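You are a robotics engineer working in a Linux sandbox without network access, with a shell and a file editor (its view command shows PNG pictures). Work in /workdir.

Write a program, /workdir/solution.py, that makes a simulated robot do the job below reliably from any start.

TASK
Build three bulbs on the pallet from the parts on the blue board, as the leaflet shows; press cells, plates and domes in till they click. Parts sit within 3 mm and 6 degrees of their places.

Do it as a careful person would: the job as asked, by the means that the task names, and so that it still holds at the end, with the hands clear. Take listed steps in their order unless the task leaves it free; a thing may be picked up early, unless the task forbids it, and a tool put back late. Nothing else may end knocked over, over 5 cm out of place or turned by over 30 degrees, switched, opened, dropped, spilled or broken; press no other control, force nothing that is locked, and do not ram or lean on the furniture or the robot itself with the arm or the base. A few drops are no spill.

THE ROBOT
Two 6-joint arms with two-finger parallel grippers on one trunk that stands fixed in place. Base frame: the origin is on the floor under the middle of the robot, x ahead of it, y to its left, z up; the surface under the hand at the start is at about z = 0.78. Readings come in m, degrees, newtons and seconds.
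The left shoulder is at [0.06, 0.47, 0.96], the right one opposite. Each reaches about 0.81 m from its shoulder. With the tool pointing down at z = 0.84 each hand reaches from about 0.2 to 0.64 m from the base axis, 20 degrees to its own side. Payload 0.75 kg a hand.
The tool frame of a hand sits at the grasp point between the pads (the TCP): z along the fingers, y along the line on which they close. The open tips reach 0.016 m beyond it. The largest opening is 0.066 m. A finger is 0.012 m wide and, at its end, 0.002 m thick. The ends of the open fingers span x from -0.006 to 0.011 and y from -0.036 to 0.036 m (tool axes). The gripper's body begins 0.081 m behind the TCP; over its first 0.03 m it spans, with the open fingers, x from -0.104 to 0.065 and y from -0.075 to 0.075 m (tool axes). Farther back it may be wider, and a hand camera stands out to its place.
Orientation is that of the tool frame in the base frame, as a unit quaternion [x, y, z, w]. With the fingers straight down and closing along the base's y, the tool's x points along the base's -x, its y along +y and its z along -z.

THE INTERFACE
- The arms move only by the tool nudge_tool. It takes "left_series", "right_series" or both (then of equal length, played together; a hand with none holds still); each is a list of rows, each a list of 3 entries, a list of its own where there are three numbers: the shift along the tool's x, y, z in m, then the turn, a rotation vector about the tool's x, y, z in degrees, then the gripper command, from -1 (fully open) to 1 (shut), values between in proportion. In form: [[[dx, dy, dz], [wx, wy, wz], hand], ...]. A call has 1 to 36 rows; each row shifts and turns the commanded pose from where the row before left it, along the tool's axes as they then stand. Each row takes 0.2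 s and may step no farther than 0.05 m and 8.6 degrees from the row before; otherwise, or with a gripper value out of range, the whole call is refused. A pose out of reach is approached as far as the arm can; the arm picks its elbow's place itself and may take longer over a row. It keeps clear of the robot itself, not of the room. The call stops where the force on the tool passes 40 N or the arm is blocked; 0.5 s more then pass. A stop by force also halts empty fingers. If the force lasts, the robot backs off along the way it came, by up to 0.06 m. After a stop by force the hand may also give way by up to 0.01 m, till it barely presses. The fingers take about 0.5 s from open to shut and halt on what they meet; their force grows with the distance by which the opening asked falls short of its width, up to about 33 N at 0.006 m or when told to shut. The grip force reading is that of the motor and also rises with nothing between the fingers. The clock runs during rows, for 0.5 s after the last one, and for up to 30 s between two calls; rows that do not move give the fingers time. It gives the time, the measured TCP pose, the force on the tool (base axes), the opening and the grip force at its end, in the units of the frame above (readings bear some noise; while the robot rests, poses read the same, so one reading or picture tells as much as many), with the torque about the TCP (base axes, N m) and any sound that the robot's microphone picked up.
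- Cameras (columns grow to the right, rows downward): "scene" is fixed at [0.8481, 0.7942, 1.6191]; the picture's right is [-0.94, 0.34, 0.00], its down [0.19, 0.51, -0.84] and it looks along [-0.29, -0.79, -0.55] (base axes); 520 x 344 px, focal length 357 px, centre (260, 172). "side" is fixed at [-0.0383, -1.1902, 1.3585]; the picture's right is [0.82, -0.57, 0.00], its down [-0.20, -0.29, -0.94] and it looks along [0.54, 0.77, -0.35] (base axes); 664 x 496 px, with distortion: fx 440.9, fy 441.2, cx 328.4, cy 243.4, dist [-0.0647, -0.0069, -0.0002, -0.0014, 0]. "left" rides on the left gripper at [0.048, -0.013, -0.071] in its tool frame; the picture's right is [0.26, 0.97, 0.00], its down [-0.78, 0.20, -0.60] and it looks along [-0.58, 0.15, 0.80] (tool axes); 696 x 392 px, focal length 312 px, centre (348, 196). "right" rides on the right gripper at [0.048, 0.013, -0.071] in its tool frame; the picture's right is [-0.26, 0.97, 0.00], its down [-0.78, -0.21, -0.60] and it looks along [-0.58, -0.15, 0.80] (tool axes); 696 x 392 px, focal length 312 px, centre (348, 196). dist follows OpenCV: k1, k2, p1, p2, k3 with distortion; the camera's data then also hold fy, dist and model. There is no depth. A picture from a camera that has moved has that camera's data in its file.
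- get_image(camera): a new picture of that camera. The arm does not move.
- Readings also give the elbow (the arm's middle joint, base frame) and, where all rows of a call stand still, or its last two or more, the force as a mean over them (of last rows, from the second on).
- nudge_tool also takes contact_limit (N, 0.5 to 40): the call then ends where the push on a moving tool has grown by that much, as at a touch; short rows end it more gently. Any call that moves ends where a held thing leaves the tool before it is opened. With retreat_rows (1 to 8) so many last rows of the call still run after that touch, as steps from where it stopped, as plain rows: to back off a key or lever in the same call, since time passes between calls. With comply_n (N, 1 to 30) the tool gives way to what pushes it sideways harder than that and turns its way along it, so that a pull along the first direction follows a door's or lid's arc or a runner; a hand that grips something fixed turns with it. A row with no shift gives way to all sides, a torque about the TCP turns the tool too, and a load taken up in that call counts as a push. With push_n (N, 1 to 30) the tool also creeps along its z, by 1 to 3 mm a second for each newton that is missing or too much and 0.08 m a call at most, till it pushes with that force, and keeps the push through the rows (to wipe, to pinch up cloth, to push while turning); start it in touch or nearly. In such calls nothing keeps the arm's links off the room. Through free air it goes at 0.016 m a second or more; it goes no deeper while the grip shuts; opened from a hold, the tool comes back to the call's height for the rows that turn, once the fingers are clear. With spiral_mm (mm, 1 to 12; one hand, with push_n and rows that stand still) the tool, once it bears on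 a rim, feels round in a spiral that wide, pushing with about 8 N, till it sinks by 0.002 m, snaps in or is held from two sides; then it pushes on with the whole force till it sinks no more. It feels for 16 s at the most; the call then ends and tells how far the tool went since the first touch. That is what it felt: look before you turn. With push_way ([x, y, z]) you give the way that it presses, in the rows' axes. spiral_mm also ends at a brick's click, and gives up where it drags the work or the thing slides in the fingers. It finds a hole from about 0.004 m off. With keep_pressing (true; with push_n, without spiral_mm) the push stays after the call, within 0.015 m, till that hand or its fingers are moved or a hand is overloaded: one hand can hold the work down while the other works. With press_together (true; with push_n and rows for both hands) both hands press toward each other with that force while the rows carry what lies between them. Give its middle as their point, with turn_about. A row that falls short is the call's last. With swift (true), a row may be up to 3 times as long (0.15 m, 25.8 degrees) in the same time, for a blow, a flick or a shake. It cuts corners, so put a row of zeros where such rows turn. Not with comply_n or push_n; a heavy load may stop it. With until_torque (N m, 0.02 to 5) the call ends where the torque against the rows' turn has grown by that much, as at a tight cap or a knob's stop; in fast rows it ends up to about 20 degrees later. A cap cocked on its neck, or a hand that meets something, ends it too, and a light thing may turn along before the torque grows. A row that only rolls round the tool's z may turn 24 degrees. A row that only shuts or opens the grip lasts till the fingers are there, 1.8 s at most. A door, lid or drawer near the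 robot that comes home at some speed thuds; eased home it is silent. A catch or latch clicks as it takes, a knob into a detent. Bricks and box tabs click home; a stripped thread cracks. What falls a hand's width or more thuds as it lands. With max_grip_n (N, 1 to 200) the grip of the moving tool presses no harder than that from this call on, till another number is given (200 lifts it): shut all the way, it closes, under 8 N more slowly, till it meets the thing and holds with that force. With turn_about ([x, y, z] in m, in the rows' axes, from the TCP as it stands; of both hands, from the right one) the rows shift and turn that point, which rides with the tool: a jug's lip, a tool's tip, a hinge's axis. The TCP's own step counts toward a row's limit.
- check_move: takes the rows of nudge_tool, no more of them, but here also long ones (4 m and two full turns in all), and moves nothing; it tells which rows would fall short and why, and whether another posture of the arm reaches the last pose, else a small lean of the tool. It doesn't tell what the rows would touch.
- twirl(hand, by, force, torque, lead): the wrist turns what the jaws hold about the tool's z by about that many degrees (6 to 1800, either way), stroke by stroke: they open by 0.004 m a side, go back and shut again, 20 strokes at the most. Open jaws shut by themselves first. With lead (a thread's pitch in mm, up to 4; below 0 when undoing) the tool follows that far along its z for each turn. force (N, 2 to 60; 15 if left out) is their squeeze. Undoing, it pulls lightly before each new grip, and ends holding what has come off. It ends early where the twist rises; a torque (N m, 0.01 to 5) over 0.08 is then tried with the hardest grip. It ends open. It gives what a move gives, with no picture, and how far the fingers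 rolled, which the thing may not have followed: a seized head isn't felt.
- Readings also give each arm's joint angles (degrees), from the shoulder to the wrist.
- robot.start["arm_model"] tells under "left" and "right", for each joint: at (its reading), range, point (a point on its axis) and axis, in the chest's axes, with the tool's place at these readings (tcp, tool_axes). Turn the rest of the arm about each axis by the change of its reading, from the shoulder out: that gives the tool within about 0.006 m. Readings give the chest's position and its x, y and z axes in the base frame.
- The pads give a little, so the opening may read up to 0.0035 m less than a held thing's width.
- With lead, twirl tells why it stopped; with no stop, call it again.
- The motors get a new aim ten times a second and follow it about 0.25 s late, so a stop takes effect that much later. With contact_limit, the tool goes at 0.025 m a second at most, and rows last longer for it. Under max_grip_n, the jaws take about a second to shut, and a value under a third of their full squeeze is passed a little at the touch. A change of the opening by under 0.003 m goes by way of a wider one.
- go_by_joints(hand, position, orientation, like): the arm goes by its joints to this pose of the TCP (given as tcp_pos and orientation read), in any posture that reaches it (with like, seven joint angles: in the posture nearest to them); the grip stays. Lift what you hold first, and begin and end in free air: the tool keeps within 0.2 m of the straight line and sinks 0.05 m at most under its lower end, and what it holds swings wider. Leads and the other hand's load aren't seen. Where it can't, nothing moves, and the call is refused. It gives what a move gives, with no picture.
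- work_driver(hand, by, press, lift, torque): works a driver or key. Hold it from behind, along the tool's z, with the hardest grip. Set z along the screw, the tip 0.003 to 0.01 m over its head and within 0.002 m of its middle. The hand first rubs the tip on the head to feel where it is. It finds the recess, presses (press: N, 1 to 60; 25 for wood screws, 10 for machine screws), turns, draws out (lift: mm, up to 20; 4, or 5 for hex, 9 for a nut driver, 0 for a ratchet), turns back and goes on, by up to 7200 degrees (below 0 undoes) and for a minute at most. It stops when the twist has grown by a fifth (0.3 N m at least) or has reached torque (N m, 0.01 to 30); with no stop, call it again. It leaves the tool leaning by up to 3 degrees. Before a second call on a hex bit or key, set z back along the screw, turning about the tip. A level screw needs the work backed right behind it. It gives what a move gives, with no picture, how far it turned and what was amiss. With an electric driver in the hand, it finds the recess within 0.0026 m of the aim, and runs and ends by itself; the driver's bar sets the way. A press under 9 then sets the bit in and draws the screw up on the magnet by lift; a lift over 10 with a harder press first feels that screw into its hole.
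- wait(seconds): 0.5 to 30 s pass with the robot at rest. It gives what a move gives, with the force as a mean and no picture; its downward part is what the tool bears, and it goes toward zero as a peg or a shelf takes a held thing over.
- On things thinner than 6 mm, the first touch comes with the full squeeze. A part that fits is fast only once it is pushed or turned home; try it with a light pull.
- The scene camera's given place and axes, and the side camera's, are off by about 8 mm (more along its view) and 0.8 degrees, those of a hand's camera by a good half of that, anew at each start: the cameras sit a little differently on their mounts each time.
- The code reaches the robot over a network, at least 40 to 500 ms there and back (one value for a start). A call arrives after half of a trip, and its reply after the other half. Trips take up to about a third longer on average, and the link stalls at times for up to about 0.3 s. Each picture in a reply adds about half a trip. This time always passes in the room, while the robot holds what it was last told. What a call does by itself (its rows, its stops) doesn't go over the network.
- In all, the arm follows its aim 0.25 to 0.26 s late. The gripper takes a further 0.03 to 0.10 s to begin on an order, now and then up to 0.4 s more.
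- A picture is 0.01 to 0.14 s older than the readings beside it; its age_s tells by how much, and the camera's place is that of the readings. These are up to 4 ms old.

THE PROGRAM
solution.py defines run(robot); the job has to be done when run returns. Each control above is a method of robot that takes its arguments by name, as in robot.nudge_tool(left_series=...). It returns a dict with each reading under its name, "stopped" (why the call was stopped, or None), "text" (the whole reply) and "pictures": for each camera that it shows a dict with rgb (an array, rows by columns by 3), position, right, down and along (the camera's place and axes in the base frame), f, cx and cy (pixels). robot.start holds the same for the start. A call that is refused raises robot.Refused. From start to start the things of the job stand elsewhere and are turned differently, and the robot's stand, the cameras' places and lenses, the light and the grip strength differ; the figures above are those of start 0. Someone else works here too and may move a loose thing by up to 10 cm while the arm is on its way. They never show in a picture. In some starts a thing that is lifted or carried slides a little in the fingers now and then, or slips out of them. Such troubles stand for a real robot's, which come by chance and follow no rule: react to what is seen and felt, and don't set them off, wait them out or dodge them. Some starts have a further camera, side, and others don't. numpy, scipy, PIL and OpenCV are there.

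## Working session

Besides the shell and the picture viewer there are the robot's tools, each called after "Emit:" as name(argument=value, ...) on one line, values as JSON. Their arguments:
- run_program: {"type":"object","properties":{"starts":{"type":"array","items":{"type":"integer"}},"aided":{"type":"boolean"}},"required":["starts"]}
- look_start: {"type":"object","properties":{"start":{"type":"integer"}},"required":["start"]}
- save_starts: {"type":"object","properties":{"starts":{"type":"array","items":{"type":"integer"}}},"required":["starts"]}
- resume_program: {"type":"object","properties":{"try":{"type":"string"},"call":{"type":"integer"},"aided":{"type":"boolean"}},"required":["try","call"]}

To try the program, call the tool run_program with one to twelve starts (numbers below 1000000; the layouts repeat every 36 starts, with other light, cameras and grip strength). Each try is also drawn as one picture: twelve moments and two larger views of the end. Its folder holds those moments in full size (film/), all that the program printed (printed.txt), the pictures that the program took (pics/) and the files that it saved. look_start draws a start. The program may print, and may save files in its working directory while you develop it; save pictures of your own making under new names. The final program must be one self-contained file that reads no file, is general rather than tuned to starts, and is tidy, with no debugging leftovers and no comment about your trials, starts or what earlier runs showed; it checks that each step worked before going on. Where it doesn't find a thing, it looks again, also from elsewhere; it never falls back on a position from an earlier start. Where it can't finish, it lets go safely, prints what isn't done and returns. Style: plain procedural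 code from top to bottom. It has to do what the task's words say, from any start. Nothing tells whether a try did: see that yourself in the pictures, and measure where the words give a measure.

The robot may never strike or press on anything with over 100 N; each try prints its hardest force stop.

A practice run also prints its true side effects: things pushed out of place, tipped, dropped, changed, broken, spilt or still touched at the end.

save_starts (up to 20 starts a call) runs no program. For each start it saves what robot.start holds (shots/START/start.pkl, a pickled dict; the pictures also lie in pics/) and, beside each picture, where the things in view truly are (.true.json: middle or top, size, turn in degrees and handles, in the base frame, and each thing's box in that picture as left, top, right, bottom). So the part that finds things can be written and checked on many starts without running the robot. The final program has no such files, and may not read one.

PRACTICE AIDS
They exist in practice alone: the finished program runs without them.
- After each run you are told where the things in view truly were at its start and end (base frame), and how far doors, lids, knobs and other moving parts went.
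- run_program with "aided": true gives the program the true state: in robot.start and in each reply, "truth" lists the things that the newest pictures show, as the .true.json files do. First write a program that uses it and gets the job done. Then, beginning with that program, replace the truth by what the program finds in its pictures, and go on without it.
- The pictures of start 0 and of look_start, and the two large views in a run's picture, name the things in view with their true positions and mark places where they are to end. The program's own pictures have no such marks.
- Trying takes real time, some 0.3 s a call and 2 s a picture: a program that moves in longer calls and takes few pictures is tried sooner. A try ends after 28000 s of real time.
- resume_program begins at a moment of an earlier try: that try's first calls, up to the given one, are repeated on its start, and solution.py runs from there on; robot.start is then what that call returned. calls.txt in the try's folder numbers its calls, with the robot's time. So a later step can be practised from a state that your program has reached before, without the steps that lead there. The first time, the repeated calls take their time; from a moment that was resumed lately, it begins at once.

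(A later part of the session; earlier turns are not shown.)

```bash
cd /workdir && cat src/3_parts.py
```

```text
# ---------------------------------------------------------------- the parts' shapes

KINDS = ("housing", "cell", "plate", "dome")

# Each part is a turned body: its (radius, height) from the foot up, in mm.
PROFILES = {
    "housing": [(11.8, 0), (11.9, 8.3), (15.5, 8.5), (17, 20), (18.4, 27), (19.8, 33), (21.6, 39.5), (23.8, 46),
                (26.5, 52.5), (29.6, 59), (32.1, 64.5), (33.2, 67.5), (33.6, 71.9)],
    "cell": [(8.8, 1.1), (9.1, 1.7), (9.1, 20.6), (11, 20.7), (11, 24.7), (9.1, 24.8), (9.1, 64.7), (8.3, 65.5)],
    "plate": [(30.1, 0.4), (30.1, 1.4), (5.3, 1.6), (5.3, 15)],
    "dome": [(30.5, 0), (30.5, 3.4), (33.5, 3.5), (33.7, 8.2), (33, 14.2), (31, 20.2), (27.9, 26.2), (23.7, 31.2),
             (18.5, 35.3), (12.8, 38.6), (6.5, 40.5), (1, 41.2)]}
# Further edges on them: radius, height, the way in which the part's colour fades, the way they face.
MARKS = {
    "housing": [(33.6, 71.9, 1, 0, 0, 1), (31.6, 71.9, -1, 0, 0, 1), (10, 0, -1, 0, 0, -1)],
    "cell": [(11, 20.7, 0, 1, 1, 0), (9.1, 24.8, 1, -1, 1, 0), (9.2, 52.2, 0, 1, 1, 0), (9.2, 58.6, 0, -1, 1, 0)],
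    "plate": [(5.3, 1.6, -1, 1, 1, 0)],
    "dome": []}
# The heights at which a part's outline has another colour than the part.
OFF_COLOUR = {"housing": [], "cell": [(19.5, 26), (51.5, 59.3)], "plate": [(1.55, 16)], "dome": []}
COLOUR = {"housing": "white", "cell": "blue", "plate": "white", "dome": "white"}
DOME_CENTRE = 0.008 * UP
CONTRAST = {"white": 0.27, "blue": 0.6}
# The share of a part's outline that lies on edges in good pictures.
USUAL_SUPPORT = {"housing": 0.78, "cell": 0.62, "plate": 0.88, "dome": 0.86}


def build_shape(kind):
    corners = np.array([(0, PROFILES[kind][0][1])] + PROFILES[kind] + [(0, PROFILES[kind][-1][1])], float) / 1000
    runs = np.diff(corners, axis=0)
    normals = unit(runs[:, ::-1] * [1, -1])
    sides = [np.r_[start + share * run, normal] for start, run, normal in zip(corners, runs, normals)
             for count in [int(run[1] / 0.0025)] for share in (np.arange(count) + 0.5) / max(count, 1)]
    return {"corners": corners[1:-1], "normals": normals, "sides": np.array(sides), "height": corners[-1, 1],
            "radius": corners[:, 0].max(), "middle": UP * corners[-1, 1] / 2,
            "discs": np.r_[corners[1:-1], np.array(sides)[:, :2]],
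            "marks": np.array(MARKS[kind], float).reshape(-1, 6) * [0.001, 0.001, 1, 1, 1, 1]}


SHAPES = {kind: build_shape(kind) for kind in KINDS}


def revolved(pairs, ways):
    """Points or directions from their (outward, upward) parts and level outward ways."""
    return pairs[..., :1] * ways + pairs[..., 1:2] * UP


def outline(kind, eye):
    """The edges of a part as seen from a point in its own frame: points on them, and there
    the normals of the planes through edge and eye, on the side where the part's colour fades."""
    shape = SHAPES[kind]
    ways = spokes(60 if shape["radius"] > 0.02 else 28)
    rings = revolved(shape["corners"][:, None], ways)
    below, above = [revolved(normals[:, None], ways) for normals in (shape["normals"][:-1], shape["normals"][1:])]
    lower, upper = [((eye - rings) * faces).sum(-1, keepdims=True) for faces in (below, above)]
    turning = (lower * upper < 0)[..., 0]
    sides = shape["sides"]
    cosines = (sides[:, 0] - sides[:, 3] / sides[:, 2] * (eye[2] - sides[:, 1])) / (np.hypot(*eye[:2]) + 1e-9)
    sides, swing = sides[abs(cosines) < 1], np.arccos(cosines[abs(cosines) < 1])
    angles = np.arctan2(eye[1], eye[0]) + np.r_[swing, -swing]
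    sides, grazed = np.r_[sides, sides], np.stack([np.cos(angles), np.sin(angles), 0 * angles], -1)
    points = np.r_[rings[turning], revolved(sides[:, :2], grazed)]
    planes = np.r_[(abs(upper) * below + abs(lower) * above)[turning], revolved(sides[:, 2:], grazed)]
    keep = ~covered(shape, points, eye, behind=True)
    for low, high in OFF_COLOUR[kind]:
        keep &= (points[:, 2] < low / 1000) | (points[:, 2] > high / 1000)
    marks, fading, facing = [revolved(shape["marks"][:, None, k:k + 2], ways).reshape(-1, 3) for k in (0, 2, 4)]
    across = unit(np.cross(eye - marks, np.cross(UP, marks)))
    across *= np.sign((across * fading).sum(1, keepdims=True))
    shown = ((unit(eye - marks) * facing).sum(1) > 0.15) & ~covered(shape, marks, eye, behind=False)
    return np.r_[points[keep], marks[shown]], np.r_[unit(planes[keep]), across[shown]]


def covered(shape, points, eye, behind):
    """Which lines of sight pass through the body before these points, or also behind them."""
    rays = eye - points
    shares = (shape["discs"][:, 1] - points[:, 2:]) / np.where(abs(rays[:, 2:]) < 1e-6, 1e-6, rays[:, 2:])
    radii = np.hypot(points[:, :1] + shares * rays[:, :1], points[:, 1:2] + shares * rays[:, 1:2])
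    return ((radii < shape["discs"][:, 0] - 0.0003) & (behind | (shares > 1e-3)) & (shares < 1)).any(1)


def surface(kind, count=16):
    """Points all over a part, in its own frame."""
    return revolved(SHAPES[kind]["discs"][:, None], spokes(count)).reshape(-1, 3)


def gap_to_part(part, points):
    """About how far points are from a part; below zero inside it."""
    local = apply(inverse(part["pose"]), points)
    radii, heights = SHAPES[part["kind"]]["corners"].T
    beside = np.hypot(local[..., 0], local[..., 1]) - np.interp(local[..., 2], heights, radii)
    gap = np.maximum(beside, np.maximum(-local[..., 2], local[..., 2] - heights[-1]))
    if part["kind"] in ("plate", "dome"):
        over = local[..., 2] - np.interp(np.hypot(local[..., 0], local[..., 1]), radii[:0:-1], heights[:0:-1])
        gap = np.where(over > 0, np.minimum(gap, np.maximum(over, beside + radii.min() - radii.max())), gap)
    return gap


def middle(part):
    return apply(part["pose"], SHAPES[part["kind"]]["middle"])


def tilt(frame):
    return angle_between(frame[:3, 2], UP)


# ---------------------------------------------------------------- fitting parts to pictures

def board_colour(views):
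    """The colour of the board in one camera: the measure for its other colours."""
    xs, ys = np.meshgrid(np.linspace(-0.11, 0.11, 30), np.linspace(-0.37, 0.37, 90))
    grid = np.stack([xs, ys, np.full_like(xs, BOARD_Z)], -1)
    colours = [sample(view["rgb"], project(view, grid))[sample(view["free"], project(view, grid)) > 0]
               for view in views]
    return np.median(np.vstack(colours), axis=0)


def add_colours(view, board):
    """Keep the picture in shares of the board's colour, and how white and how cell-blue it is."""
    view["shares"] = shares = (smooth(view) / board).astype(np.float32)
    view["white"] = 0.25 * shares[..., 0] + 0.16 * shares[..., 2]
    view["blue"] = shares[..., 2] - shares[..., 0]


def seen_outline(kind, place, view):
    """A part's outline in a picture: points, their planes' normals, pixels, and normals in the picture."""
    points, planes = outline(kind, apply(inverse(place), view["frame"][:3, 3]))
    points, planes = apply(place, points), planes @ place[:3, :3].T
    return points, planes, project(view, points), unit(planes @ view["frame"][:3, :2])


def edge_evidence(kind, place, pivot, view, reach):
    """For each point of a part's outline in a picture: by how many pixels it misses an edge,
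    whether there is one, and how the miss grows as the part shifts and turns about the pivot."""
    frame, free = view["frame"], view["free"]
    points, planes, pixels, normals = seen_outline(kind, place, view)
    depths = (points - frame[:3, 3]) @ frame[:3, 2]
    seen = (sample(free, pixels + 2 * normals) * sample(free, pixels - 2 * normals) > 0) & (depths > 0.03)
    if not seen.any():
        return np.zeros(0), np.zeros(0, bool), np.zeros((0, 6))
    points, planes, pixels, normals = points[seen], planes[seen], pixels[seen], normals[seen]
    edges, found = seek_edges(view[COLOUR[kind]], free, pixels, normals, reach, 0.15 * CONTRAST[COLOUR[kind]])
    gains = view["f"] / depths[seen] / np.linalg.norm(planes @ frame[:3, :2], axis=1)
    return (((pixels - edges) * normals).sum(1), found,
            gains[:, None] * np.c_[planes, np.radians(np.cross(points - apply(place, pivot), planes))])


def fit_part(kind, guess, views, reaches, sizes=(0.01, 0.01, 0.01, 15, 15, 15), pivot=None):
    """Move a part from a guess, which is good to about these sizes, onto the edges in the pictures.
    Gives the part, with the number of outline points in view and the share that lie on edges."""
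    pivot = SHAPES[kind]["middle"] if pivot is None else pivot
    start = guess @ pose(pivot)
    current, stiffness = start, 1 / np.array(sizes, float) ** 2
    for reach in reaches:
        place = current @ pose(-pivot)
        misses, found, jacobian = [np.concatenate(column) for column in
                                   zip(*[edge_evidence(kind, place, pivot, view, reach) for view in views])]
        weights = found * trust(misses, 1.5 * reach) / max(1.0, reach / 3) ** 2
        normal = np.diag(stiffness) + jacobian.T @ (weights[:, None] * jacobian)
        pull = stiffness * step_between(current, start) - jacobian.T @ (weights * misses)
        current = nudged(current, np.linalg.solve(normal, pull))
    allowed = np.maximum(1.2, 0.0006 * np.linalg.norm(jacobian[:, :3], axis=1))
    return {"kind": kind, "pose": current @ pose(-pivot), "seen": len(misses),
            "support": float((found * np.exp(-(misses / allowed) ** 2)).sum() / max(len(misses), 1))}


def views_of(views, place, radius=0.03):
    """The pictures that show some of the surroundings of a place, those that show most first."""
    ring = circle(place, radius, 12)
    shown = [sample(view["free"], project(view, ring)).mean() / np.linalg.norm(view["frame"][:3, 3] - place)
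             for view in views]
    return [views[k] for k in np.argsort(shown)[::-1] if shown[k] > 0.5]


# ---------------------------------------------------------------- finding parts

WORK_AREA = ((-0.16, 0.225), (-0.53, 0.53))

# How parts show from above: kind, the heights and the two radii of a ring that has the part's colour
# from all sides, and the ways to lie there as (tilt, height of the middle, number of directions).
SIGNS = [("housing", (0.852, 0.86), (0.026, 0.033), [(0, 0.821, 1)]),
         ("housing", (0.797, 0.81), (0.0, 0.024), [(75, 0.806, 20), (180, 0.821, 1)]),
         ("cell", (0.792, 0.805, 0.825), (0.0, 0.009), [(0, 0.8123, 1), (0, 0.8203, 1), (45, 0.81, 20), (90, 0.793, 20)]),
         ("plate", (0.783, 0.791, 0.799), (0.012, 0.03), [(0, 0.801, 1)]),
         ("dome", (0.79, 0.802, 0.815), (0.0, 0.033), [(0, 0.808, 1), (180, 0.806, 1)])]


def part_colour(view, kind):
    """The mask of the pixels that have the colour of such a part."""
    red, green, blue = np.moveaxis(view["shares"], 2, 0)
    if kind == "cell":
        return ((red < 0.6 * np.maximum(green, blue)) & (np.maximum(green, blue) > 0.3)).astype(np.float32)
    return ((view["white"] > 0.42) & (blue < 0.72 * red)).astype(np.float32)


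def colour_share(views, masks, points):
    """For each point, the share of the pictures that show it in which it lies on the mask."""
    votes, seen = 0.0, 0.0
    for view, mask in zip(views, masks):
        pixels = project(view, points)
        free = sample(view["free"], pixels)
        votes, seen = votes + sample(mask, pixels) * free, seen + free
    return votes / (seen + 0.1)


def likely_spots(views, masks, heights, radii, area):
    """The middles of rings that lie on the masks from all sides, with little of them around."""
    cell = 0.003
    grid = np.stack(np.meshgrid(*[np.arange(*span, cell) for span in area], heights, indexing="ij"), -1)
    votes = (colour_share(views, masks, grid) ** 2).astype(np.float32)
    distance = cell * np.hypot(*np.mgrid[-16:17, -16:17])
    ring, around = (distance >= radii[0]) & (distance <= radii[1]), abs(distance - radii[1] - 0.007) < 0.005
    strength = cv2.filter2D(votes, -1, ring / ring.sum() - around / around.sum(), borderType=cv2.BORDER_CONSTANT)
    level, strength = strength.argmax(2), strength.max(2)
    peaks = np.argwhere((strength == ndimage.maximum_filter(strength, 7)) & (strength > 0.15))
    return [grid[i, j, level[i, j]] for i, j in sorted(peaks, key=lambda peak: -strength[tuple(peak)])]


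def flipped(frame, about):
    return frame @ turned_about(about, [180, 0, 0])


def merit(part):
    """How sure it is that a fitted part is there: about 1 for a real one."""
    likely = 0.8 if tilt(part["pose"]) > 120 else 1.0
    return likely * part["support"] / USUAL_SUPPORT[part["kind"]] * part["seen"] / (part["seen"] + 10)


def is_resting(part):
    return MAT_Z - 0.007 < apply(part["pose"], surface(part["kind"]))[:, 2].min() < PALLET_Z + 0.012


def shows_capacitor(part, views):
    points = apply(part["pose"], np.vstack([circle(UP * height, 0.0045, 8) for height in (0.004, 0.008, 0.012)]))
    return colour_share(views, [(view["white"] < 0.5).astype(np.float32) for view in views], points).mean() > 0.3


def slid_into_place(kind, guess, views, span):
    """The guess slid to where the part's colour fades most across its outline, and how much it does."""
    steps = np.arange(-span, span + 0.001, 0.0025)
    shifts = np.stack(np.meshgrid(steps, steps, [0.0]), -1).reshape(-1, 3)
    centre = apply(guess, SHAPES[kind]["middle"])
    fading, count = 0.0, 10.0
    for view in views:
        pixels, normals = [column[::3] for column in seen_outline(kind, guess, view)[2:]]
        pixels = pixels + (project(view, centre + shifts) - project(view, centre))[:, None]
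        inner, outer = pixels - 2.5 * normals, pixels + 2.5 * normals
        free = sample(view["free"], inner) * sample(view["free"], outer)
        fall = sample(view[COLOUR[kind]], inner) - sample(view[COLOUR[kind]], outer)
        fading = fading + (np.clip(fall / CONTRAST[COLOUR[kind]], -0.3, 1) * free).sum(1)
        count = count + free.sum(1)
    return (fading / count).max(), shifted(guess, shifts[np.argmax(fading / count)])


def face_circuit_board(part, views):
    """Spin a cell's frame so that its x points to the green circuit board on its side."""
    masks = [(view["shares"][..., 1] > 1.2 * view["shares"][..., [0, 2]].max(2)).astype(np.float32) for view in views]
    board = np.array([(0.0105, y, z) for y in (-0.006, 0, 0.006) for z in (0.032, 0.04, 0.046, 0.06, 0.065, 0.07)])
    frames = [part["pose"] @ pose(rotation=turn([0, 0, spin])) for spin in range(0, 360, 10)]
    green = colour_share(views, masks, np.array([apply(frame, board) for frame in frames])).mean(1)
    part.update(pose=frames[np.argmax(ndimage.uniform_filter1d(green, 5, mode="wrap"))], sided=True)


def level_on_pad(part):
    """A dome's rim is hard to tell from the pad under it; squarely on its pad, it is level."""
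    centre = apply(part["pose"], DOME_CENTRE)
    if part["kind"] == "dome" and tilt(part["pose"]) < 30 and np.hypot(*(DOME_PADS - centre[:2]).T).min() < 0.012:
        part["pose"] = pose(centre - DOME_CENTRE)
    return part


def best_fit(kind, spot, ways, views):
    """The best fit of a part that stands or lies in one of these ways near a spot."""
    guesses = []
    for lean, height, count in ways:
        frames = [pose([*spot[:2], height], turn([0, 0, yaw]) @ turn([0, lean, 0])) @ pose(-SHAPES[kind]["middle"])
                  for yaw in np.arange(count) * 360 / count]
        slid = [slid_into_place(kind, frame, views[:5], 0.03 if count > 1 else 0.01) for frame in frames]
        guesses += [guess for _, guess in sorted(slid, key=lambda pair: pair[0])[-2:]]
    parts = [fit_part(kind, guess, views, reaches) for guess in guesses for reaches in ((9, 7, 5, 3, 2, 2), (4, 3, 2, 2))]
    part = max(parts, key=lambda part: merit(part) * is_resting(part))
    if kind == "plate" and not shows_capacitor(part, views):
        part["pose"] = flipped(part["pose"], 0.0009 * UP)
    if kind == "cell":
        face_circuit_board(part, views)
    return level_on_pad(dict(part, views=views))


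def overlap(one, other):
    """Whether two parts would be in the same place."""
    reach = sum(0.006 if part["kind"] == "cell" else 0.02 for part in (one, other))
    ends = [apply(part["pose"], np.linspace(0.3, 1.7, 5)[:, None] * SHAPES[part["kind"]]["middle"])[:, :2]
            for part in (one, other)]
    return np.linalg.norm(ends[0][:, None] - ends[1], axis=2).min() < reach


def find_parts(views, wanted, known=(), area=WORK_AREA):
    """The parts that the pictures seem to show beside the known ones, the surest first.
    The search for a kind ends once the wanted number of them is sure."""
    found = []
    for kind, heights, radii, ways in SIGNS:
        masks = [part_colour(view, kind) for view in views]
        for spot in likely_spots(views, masks, heights, radii, area)[:12] if wanted.get(kind) else []:
            sure = apart([part for part in found if merit(part) > 0.85], known)
            if sum(part["kind"] == kind for part in sure) >= wanted[kind]:
                break
            near = views_of(views, spot)[:8]
            if near and all(gap_to_part(part, spot) > 0 for part in sure + list(known)):
                part = best_fit(kind, spot, ways, near)
                coloured = colour_share(views, masks, apply(part["pose"], surface(kind))).mean()
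                if merit(part) > 0.4 and is_resting(part) and coloured > 0.33:
                    found.append(part)
    return apart(found, known)


def apart(parts, known):
    """Those of the parts that have their place to themselves, or are the surest there."""
    kept = []
    for part in sorted(parts, key=merit, reverse=True):
        if not any(overlap(part, other) for other in kept + list(known)):
            kept.append(part)
    return kept


# ---------------------------------------------------------------- the leaflet and the pallet

LEAFLET_HALF, LEAFLET_LEAN = 0.21, 27.0


def leaflet_pose(x, y, yaw):
    """The pose of the middle of the leaflet's foot; z runs up its face and x into it."""
    return pose([x, y, MAT_Z], turn([0, 0, yaw]) @ turn([0, LEAFLET_LEAN, 0]))


def contrast_across(views, points, outwards):
    """How much whiter the pictures are on the inner side of these points than on the outer."""
    total = 0.0
    for view in views:
        inner, outer = [project(view, points + sense * 0.002 * outwards) for sense in (-1, 1)]
        fall = np.clip(sample(view["white"], inner) - sample(view["white"], outer), -0.1, 0.3)
        total = total + (fall * sample(view["free"], inner) * sample(view["free"], outer)).sum(-1)
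    return total


def find_leaflet(views):
    along, up = np.linspace(-LEAFLET_HALF, LEAFLET_HALF, 40), np.linspace(0, 0.2, 20)
    points = np.array([(0, y, 0) for y in along] + [(0, side * LEAFLET_HALF, z) for side in (-1, 1) for z in up])
    outwards = np.array([(-0.7, 0, -0.7)] * 40 + [(0, -1, 0)] * 20 + [(0, 1, 0)] * 20)
    best = np.array([0.16, 0.0, 0.0])
    for reach, count in (((0.05, 0, 8), (41, 1, 21)), ((0, 0.15, 0), (1, 101, 1)), ((0.003, 0.004, 0.5), (7, 7, 5))):
        guesses = best + np.stack(np.meshgrid(*map(np.linspace, -np.array(reach), reach, count)), -1).reshape(-1, 3)
        frames = [leaflet_pose(*guess) for guess in guesses]
        scores = contrast_across(views, np.array([apply(frame, points) for frame in frames]),
                                 np.array([outwards @ frame[:3, :3].T for frame in frames]))
        best = guesses[np.argmax(scores)]
    return leaflet_pose(*best)
```

```bash
cd /workdir && cat src/4_plan.py src/5_go.py
```

```text
# ---------------------------------------------------------------- keeping clear

def box_points(low, high, step):
    """Points on the faces of a box."""
    grid = np.stack(np.meshgrid(*[np.linspace(a, b, int((b - a) / step) + 2) for a, b in zip(low, high)]), -1)
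    return grid[((grid == low) | (grid == high)).any(-1)]


# The gripper in the tool's frame: its carriage, its two cameras and its wrist; and one finger.
GRIPPER_BODY = np.vstack([box_points((-0.03, -0.075, -0.1), (0.03, 0.075, -0.055), 0.02),
                          box_points((0.04, -0.035, -0.095), (0.065, 0.035, -0.065), 0.02),
                          box_points((-0.108, -0.03, -0.135), (-0.055, 0.03, -0.085), 0.02),
                          box_points((-0.035, -0.04, -0.24), (0.035, 0.04, -0.12), 0.035)])
FINGER = np.vstack([(1 - share) * corners[:4] + share * corners[4:] for share in np.linspace(0, 1, 7)
                    for corners in (FINGER_WEDGE, (FINGER_WEDGE + FINGER_WEDGE[[2, 3, 1, 0, 6, 7, 5, 4]]) / 2)])
# The table, the board, and what stands behind and beside the work: the belt's things, the press, the trays.
FURNITURE = [((-0.16, -9, 0), (9, 9, MAT_Z)),
             ((-BOARD_HALF[0], -BOARD_HALF[1], 0), (*BOARD_HALF, BOARD_Z)),
             ((0.23, -9, 0), (9, 9, 0.87)), ((0.29, -9, 0), (9, 9, 9)),
             ((-0.16, -9, 0), (9, -0.57, 0.85)), ((-0.16, 0.62, 0), (9, 9, 0.87))]
# The slab that the robot's arms stand on, in the robot's frame.
SLAB = ((-9, -0.6, 0), (0.195, 0.6, 0.84))


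def gripper_points(width):
    finger = FINGER + [0, width / 2, 0]
    return np.vstack([GRIPPER_BODY, finger, finger * [1, -1, 1]])


def gap_to_box(points, low, high):
    return np.maximum(np.array(low) - points, points - np.array(high)).max(-1)


def socket_top(job, socket):
    return apply(job["pallet"], SOCKETS[socket])


def gaps(job, points, skip=(), furniture=FURNITURE):
    """About how far each point is from the nearest thing, the parts to be skipped aside."""
    gap = np.min([gap_to_box(points, *box) for box in furniture] + [
        gap_to_box(apply(inverse(job["leaflet"]), points), (0, -LEAFLET_HALF, -0.1), (0.2, LEAFLET_HALF, 0.3)),
        gap_to_box(apply(inverse(job["left"]["base"]), points), *SLAB)], axis=0)
    low = points[..., 2] < 0.96
    spots = points[low]
    near = [gap[low], gap_to_box(apply(inverse(job["pallet"]), spots), (PALLET_X - PALLET_HALF[0], -PALLET_HALF[1], 0),
                                 (PALLET_X + PALLET_HALF[0], PALLET_HALF[1], PALLET_Z))]
    posts = HOLDERS + [(top[:2], SOCKET_RADII[0], top[2]) for top in apply(job["pallet"], SOCKETS)]
    near += [np.maximum(np.hypot(spots[:, 0] - x, spots[:, 1] - y) - radius, spots[:, 2] - top)
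             for (x, y), radius, top in posts]
    near += [gap_to_part(part, spots) for part in job["parts"] if not any(part is other for other in skip)]
    gap[low] = np.min(near, axis=0)
    return gap


def room_for(job, tools, width, skip=()):
    """For each pose of the tool, the room that is left beyond a margin that grows from the tips on."""
    points = gripper_points(width)
    margins = np.minimum(0.0015 + 0.08 * (FINGERTIP[2] - points[:, 2]), 0.012)
    return (gaps(job, np.array([apply(tool, points) for tool in tools]), skip) - margins).min(1)


# ---------------------------------------------------------------- ways to hold the parts

HOVER = 0.045


def make_grasp(kind, spot, depth, lean, width, grip, force, reads, cost=0.0):
    """Fingers that move along the part's y at a spot of it, lean about that line and reach so deep past
    it; their opening before, the grip that takes hold and its force, and what opening then reads."""
    axes = pointing(0, lean)
    tip = np.array(spot) + depth * axes[:, 2]
    return {"kind": kind, "tool": pose(tip - axes @ FINGERTIP, axes), "spot": np.array(spot), "lean": lean,
            "width": width, "grip": grip, "force": force, "reads": reads, "cost": cost + (lean / 60) ** 2}


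# A housing is held by fingers spread inside its mouth, or by its neck; a plate by its capacitor.
GRASPS = ([make_grasp("housing", (0.00033 * lean, 0, 0.057), 0, lean, 0.002, -1, 200, (0.03, 0.049))
           for lean in (-20, -10, 0, 10, 20, 30)]
          + [make_grasp("housing", (0, 0, 0.042), 0.002, lean, 0.064, 1, 20, (0.036, 0.056)) for lean in (65, 75, 90)]
          + [make_grasp("cell", (0, 0, 0.06), 0.003, lean, 0.036, 1, 200, (0.015, 0.027))
             for lean in (-75, -60, -45, -30, -15, 0, 15, 30, 45, 60, 75)]
          + [make_grasp("plate", (0, 0, 0.0088), 0.003, lean, 0.026, 1, 200, (0.007, 0.013))
             for lean in (-30, -15, 0, 15, 30, 45)]
          + [make_grasp("dome", DOME_CENTRE, -0.008, lean, FULL_OPENING, 1, 15, (0.052, 0.0652))
             for lean in (-30, -15, 0, 15, 30, 45)]
          + [make_grasp("press", (0, 0, 0.004 * abs(np.sin(np.radians(lean)))), 0, lean, 0, 1, 200, ())
             for lean in (-30, -15, 0, 15, 30, 42, 52)])


def backed_off(tool, distance=HOVER):
    return shifted(tool, -distance * tool[:3, 2])


def strain(arm, tool):
    """What it costs the arm to work at a pose: it is least exact when stretched or near its limits."""
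    length, twist, bend, roll = posture(arm, tool)
    if not reachable(arm, tool):
        return np.inf
    return sum(max(excess, 0) ** 2 for excess in (
        (length - 0.51) / 0.035, (0.25 - length) / 0.03, (abs(twist) - 40) / 40, (35 - bend) / 10, (bend - 108) / 8,
        (abs(roll) - 130) / 20, abs(roll) / 150, angle_between(tool[:3, 2], -UP) / 45))


def working_poses(job, part, skip):
    """For each hand and grasp, the cheapest pose of the tool at a part that can be reached,
    left again and is clear of everything: {(hand, number of the grasp): (cost, pose)}."""
    best = {}
    for number, grasp in enumerate(GRASPS):
        if grasp["kind"] != part["kind"]:
            continue
        options = []
        for spin in np.arange(0, 360, 15):
            tool = part["pose"] @ pose(rotation=turn([0, 0, spin])) @ grasp["tool"]
            awkward = 3 * np.sin(np.radians(spin)) ** 2 if part.get("sided") else 0
            for hand in HANDS if tool[2, 2] < -0.15 else ():
                cost = strain(job[hand], tool)
                if cost < np.inf and reachable(job[hand], shifted(tool, 0.03 * UP), stretch=0.597):
                    options.append((cost + awkward + 6 * tool[2, 1] ** 2, hand, tool))
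        if options:
            rooms = np.min([room_for(job, [backed_off(tool, back) for _, _, tool in options], grasp["width"], skip)
                            for back in (0, 0.02)], axis=0)
            for (cost, hand, tool), room in zip(options, rooms):
                cost += 4 * max(1 - room / 0.006, 0) ** 2
                if room > 0 and cost < best.get((hand, number), (np.inf,))[0]:
                    best[hand, number] = (cost, tool)
    return best


# ---------------------------------------------------------------- planning a move

# The height of each part's foot in a finished bulb.
SEAT_Z = {"housing": 0.813, "cell": 0.803, "plate": 0.879, "dome": 0.883}
RELAY_COST = 5.0


def bulb_parts(job, socket):
    return [part for part in job["parts"] if part.get("socket") == socket]


def seat(job, kind, socket):
    """Where a part belongs in one of the bulbs."""
    housings = [part for part in bulb_parts(job, socket) if part["kind"] == "housing" != kind]
    over = apply(housings[0]["pose"], (SEAT_Z[kind] - SEAT_Z["housing"]) * UP) if housings else socket_top(job, socket)
    return {"kind": kind, "pose": pose([*over[:2], SEAT_Z[kind]]), "socket": socket}


def seat_poses(job, kind, socket):
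    target = seat(job, kind, socket)
    if kind == "cell":
        target["pose"] = shifted(target["pose"], 0.015 * UP)
    poses = working_poses(job, target, bulb_parts(job, socket))
    return {key: value for key, value in poses.items() if kind != "cell" or -45 <= GRASPS[key[1]]["lean"] <= 60}


def cheapest(picks, puts):
    """The cheapest hand and grasp that serve both ends of a move."""
    moves = [{"cost": picks[key][0] + puts[key][0] + GRASPS[key[1]]["cost"], "hand": key[0],
              "grasp": GRASPS[key[1]], "pick": picks[key][1], "put": puts[key][1]} for key in picks if key in puts]
    return min(moves, key=lambda option: option["cost"], default={"cost": np.inf})


def free_spots(job, part):
    """Upright poses of a part on the bare board with room around, the roomiest in each stretch of it."""
    xs, ys = np.meshgrid(np.arange(-0.11, 0.111, 0.01), np.arange(-0.36, 0.361, 0.01))
    feet = np.stack([xs, ys, np.full_like(xs, BOARD_Z)], -1).reshape(-1, 3)
    body = surface(part["kind"], 12)
    feet = feet[on_board(feet, -SHAPES[part["kind"]]["corners"][0, 0] * 0.8 - 0.004)]
    rooms = gaps(job, feet[:, None] + body[::5], [part], furniture=[]).min(1)
    spots = []
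    for k in np.argsort(-rooms):
        if rooms[k] > 0.005 and all(np.linalg.norm(feet[k] - spot["pose"][:3, 3]) > 0.055 for spot in spots):
            spots.append({"kind": part["kind"], "pose": pose(feet[k]), "room": rooms[k]})
    return spots


def plan_relay(job, part, picks, puts):
    """The cheapest move to a free spot from which the part can go on to its seat."""
    best = {"cost": np.inf}
    for spot in free_spots(job, part):
        there = working_poses(job, spot, [part])
        first = cheapest(picks, there)
        cost = first["cost"] + cheapest(there, puts)["cost"] + 3 * max(1 - spot["room"] / 0.015, 0) + RELAY_COST
        if cost < best["cost"]:
            best = dict(first, cost=cost, target=spot)
    return best


def plan_move(job, parts, sockets):
    """The next move that brings one of these parts into or nearer to one of these sockets."""
    kind = parts[0]["kind"]
    picks = [working_poses(job, part, [part]) for part in parts]
    puts = [seat_poses(job, kind, socket) for socket in sockets]
    direct = [[cheapest(pick, put) for put in puts] for pick in picks]
    pairs = zip(*linear_sum_assignment([[min(option["cost"], 15) for option in row] for row in direct]))
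    for i, j in sorted(pairs, key=lambda pair: -min([cost for cost, _ in puts[pair[1]].values()], default=0)):
        best = dict(direct[i][j], target=seat(job, kind, sockets[j]))
        if best["cost"] > RELAY_COST + 4 and picks[i]:
            best = min(best, plan_relay(job, parts[i], picks[i], puts[j]), key=lambda option: option["cost"])
        if best["cost"] < np.inf:
            return dict(best, part=parts[i])
    return None


def plan_rescue(job, kind):
    """A move that fetches a later part from where the seated parts of this kind would shut it in."""
    later = dict(job, parts=job["parts"] + [seat(job, kind, socket) for socket in open_sockets(job, kind)])
    for part in job["parts"]:
        if "socket" in part or part["kind"] == kind or np.linalg.norm(middle(part)[:2] - socket_top(job, 1)[:2]) > 0.25:
            continue
        now, then = [working_poses(state, part, [part]) for state in (job, later)]
        if now and min([cost for cost, _ in then.values()], default=np.inf) > min(cost for cost, _ in now.values()) + 4:
            plan = plan_relay(later, part, now, seat_poses(later, part["kind"], 1))
            if plan["cost"] < np.inf:
                return dict(plan, part=part)
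    return None
# ---------------------------------------------------------------- getting about

def within_reach(arm, read):
    """A reading itself, or else the same drawn in towards the shoulder."""
    span = wrist_state(arm, read)[:3]
    most = np.sqrt(0.597 ** 2 - span[2] ** 2)
    return shifted(read, unit(span * [1, 1, 0]) * min(most - np.hypot(*span[:2]), 0))


def crossing(arm, start, end):
    """Readings on the straight way between two, with the wrist's joints turning evenly."""
    first, last = wrist_state(arm, start), wrist_state(arm, end)
    count = int(max(np.linalg.norm(end[:3, 3] - start[:3, 3]) / 0.035, np.linalg.norm(last[3:] - first[3:]) / 7)) + 2
    return [within_reach(arm, pose(place, tool_axes(arm, state)))
            for place, state in zip(np.linspace(start[:3, 3], end[:3, 3], count), np.linspace(first, last, count))]


def carried_points(job, hand):
    """Points on the gripper and on what it holds, in the tool's frame."""
    held = job[hand]["held"]
    load = apply(held["pose"], surface(held["kind"], 8)) if held else np.zeros((0, 3))
    return np.r_[gripper_points(max(opening(job, hand), (1 - job[hand]["grip"]) * FULL_OPENING / 2)), load]


def travel(job, hand, target):
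    """Rise, cross over as low as is safe and come down to the target. False if the arm was stopped."""
    arm = job[hand]
    ends = read_pose(job["reply"], hand), pose_to_read(arm, target)
    points, options = carried_points(job, hand), []
    for height in np.arange(min(end[2, 3] for end in ends), 1.12, 0.015):
        path = crossing(arm, *[shifted(end, UP * max(height - end[2, 3], 0)) for end in ends])
        gap = gaps(job, np.array([apply(true_pose(arm, read), points) for read in path])).min()
        options.append((min(gap, 0.022) - 0.02 * height, path))
        if gap > 0.022:
            break
    path = max(options, key=lambda option: option[0])[1]
    return follow(job, hand, line(ends[0], path[0], 0.025) + path + path[-1:] + line(path[-1], ends[1], 0.018))


def park(job, hand):
    arm = job[hand]
    place = apply(arm["base"], arm["shoulder"] + [0.22, 0, 0.12])
    if np.linalg.norm(tool_pose(job, hand)[:3, 3] - place) > 0.04:
        travel(job, hand, pose(place, pointing(outward(arm, place))))


def make_way_for(job, hand):
    park(job, HANDS[1 - HANDS.index(hand)])


# ---------------------------------------------------------------- looking

def viewing_pose(arm, target, distance, slant, yaw):
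    """The tool's pose that shows the target just above the fingertips, seen at this slant."""
    axes = pointing(yaw, slant - 20)
    return pose(target - distance * pointing(yaw, slant)[:, 2] - axes @ arm["read_mount"][:3, 3], axes)


def survey_poses(job, hand, sense):
    """Poses from which a hand overlooks its share of the work area; with the other sense, different ones."""
    arm, poses = job[hand], []
    for k, y in enumerate((-0.4, -0.2, 0.0, 0.2, 0.4)):
        rows = [(-0.12, 0, (0, 10, 20), 15), (-0.03, 0.04, (12, 22, 32), -20), (0.09, 0, (22, 32, 40), 20)]
        for x, aside, slants, swing in rows[::(-1) ** k]:
            target = np.array([x, y + sense * aside, BOARD_Z])
            yaw = 0.6 * outward(arm, target) + sense * swing * (-1) ** k
            options = [viewing_pose(arm, target, 0.35 / np.cos(np.radians(slant)), slant, yaw) for slant in slants]
            poses += [option for option in options if reachable(arm, option)][:1]
    return poses[::-1][:9] if hand == "left" else poses[:11]


def clear_of(view, parts):
    """The mask of the pixels that neither the fingers nor these parts hide."""
    hidden = np.zeros_like(view["free"])
    for part in parts:
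        points = apply(part["pose"], surface(part["kind"]))
        if ((points - view["frame"][:3, 3]) @ view["frame"][:3, 2]).min() > 0.005:
            fill_hull(hidden, project(view, points))
    return view["free"] * (1 - cv2.dilate(hidden, np.ones((7, 7), np.uint8)))


def in_world(view, arm, held):
    return dict(held, pose=view["frame"] @ inverse(arm["mount"]) @ held["pose"])


def look(job, hand):
    """Take a picture with a hand's camera, and learn from the landmarks in it."""
    arm = job[hand]
    view = snapshot(job, hand)
    view["clear"] = clear_of(view, job["parts"] + ([in_world(view, arm, arm["held"])] if arm["held"] else []))
    allow_drift(arm, 0.0003, 0.03)
    view["fit"] = learn_errors(arm, [view], np.r_[BOARD_MARKS, pallet_marks(job["pallet"])], (6, 4, 2))
    add_colours(view, arm["board"])
    return view


def seated(job, kind=None):
    return [part for part in job["parts"] if "socket" in part and kind in (None, part["kind"])]


def loose(job, kind):
    return [part for part in job["parts"] if "socket" not in part and part["kind"] == kind]


def find_on_pallet(job, views):
    """The parts that lie in or on their seats without having been put there."""
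    kind = next(kind for kind in KINDS if open_sockets(job, kind))
    found = []
    for socket in open_sockets(job, kind):
        target = seat(job, kind, socket)
        near = views_of(views, middle(target))[:6]
        guesses = [nudged(target["pose"], np.r_[0, 0, 0.004, lean]) for lean in np.r_[[UP * 0], 12 * spokes(6)]]
        part = max([fit_part(kind, guess, near, (8, 6, 4, 3, 2, 2)) for guess in guesses], key=merit)
        if merit(part) > 0.7:
            if is_in_seat(part, target["pose"]):
                part.update(socket=socket, home=kind == "housing")
            found.append(dict(part, views=near))
    return found


def take_stock(job, views):
    """Replace all that is known of the loose parts by what these pictures show."""
    wanted = {kind: 3 - len(seated(job, kind)) for kind in KINDS}
    found = find_on_pallet(job, views)
    found += find_parts(views, wanted, seated(job) + found)
    job["parts"] = seated(job) + [part for kind in KINDS
                                  for part in [part for part in found if part["kind"] == kind][:wanted[kind]]]


def survey(job):
    """Look over the whole work area anew, from other places than the last time."""
    job["sense"] = -job["sense"]
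    views = []
    for hand in HANDS:
        make_way_for(job, hand)
        set_grip(job, hand, -1.0)
        for target in survey_poses(job, hand, job["sense"]):
            travel(job, hand, target)
            views.append(look(job, hand))
    take_stock(job, views)
    job["in doubt"] = False


def set_up(robot):
    """Find the board, overlook it with both hands, calibrate them on it and find what is on it."""
    start = robot.start
    job = {"robot": robot, "reply": start, "clicks": 0, "sense": 1, "in doubt": False, "surveys": 0, "parts": [], "pallet": np.eye(4),
           "leaflet": leaflet_pose(0.15, 0, 0)}
    views = [make_view(start["pictures"]["scene"], picture_pose(start["pictures"]["scene"]))]
    for hand in HANDS:
        job[hand] = new_arm(start, hand)
        view = make_view(start["pictures"][hand], picture_pose(start["pictures"][hand]))
        views.append(dict(view, free=free_of_fingers(view, job[hand]["mount"], opening(job, hand))))
    board, _ = find_board(views)
    for hand in HANDS:
        job[hand]["base"] = inverse(board)
    overview = []
    for hand in HANDS:
        make_way_for(job, hand)
        views = []
        for target in survey_poses(job, hand, job["sense"]):
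            travel(job, hand, target)
            views.append(snapshot(job, hand))
        set_grip(job, hand, 0.0)
        views.append(snapshot(job, hand))
        set_grip(job, hand, -1.0)
        calibrate(job[hand], views)
        job[hand]["board"] = board_colour(views)
        for view in views:
            add_colours(view, job[hand]["board"])
        overview += views
    job["leaflet"] = find_leaflet(overview)
    take_stock(job, overview)
    return job
```

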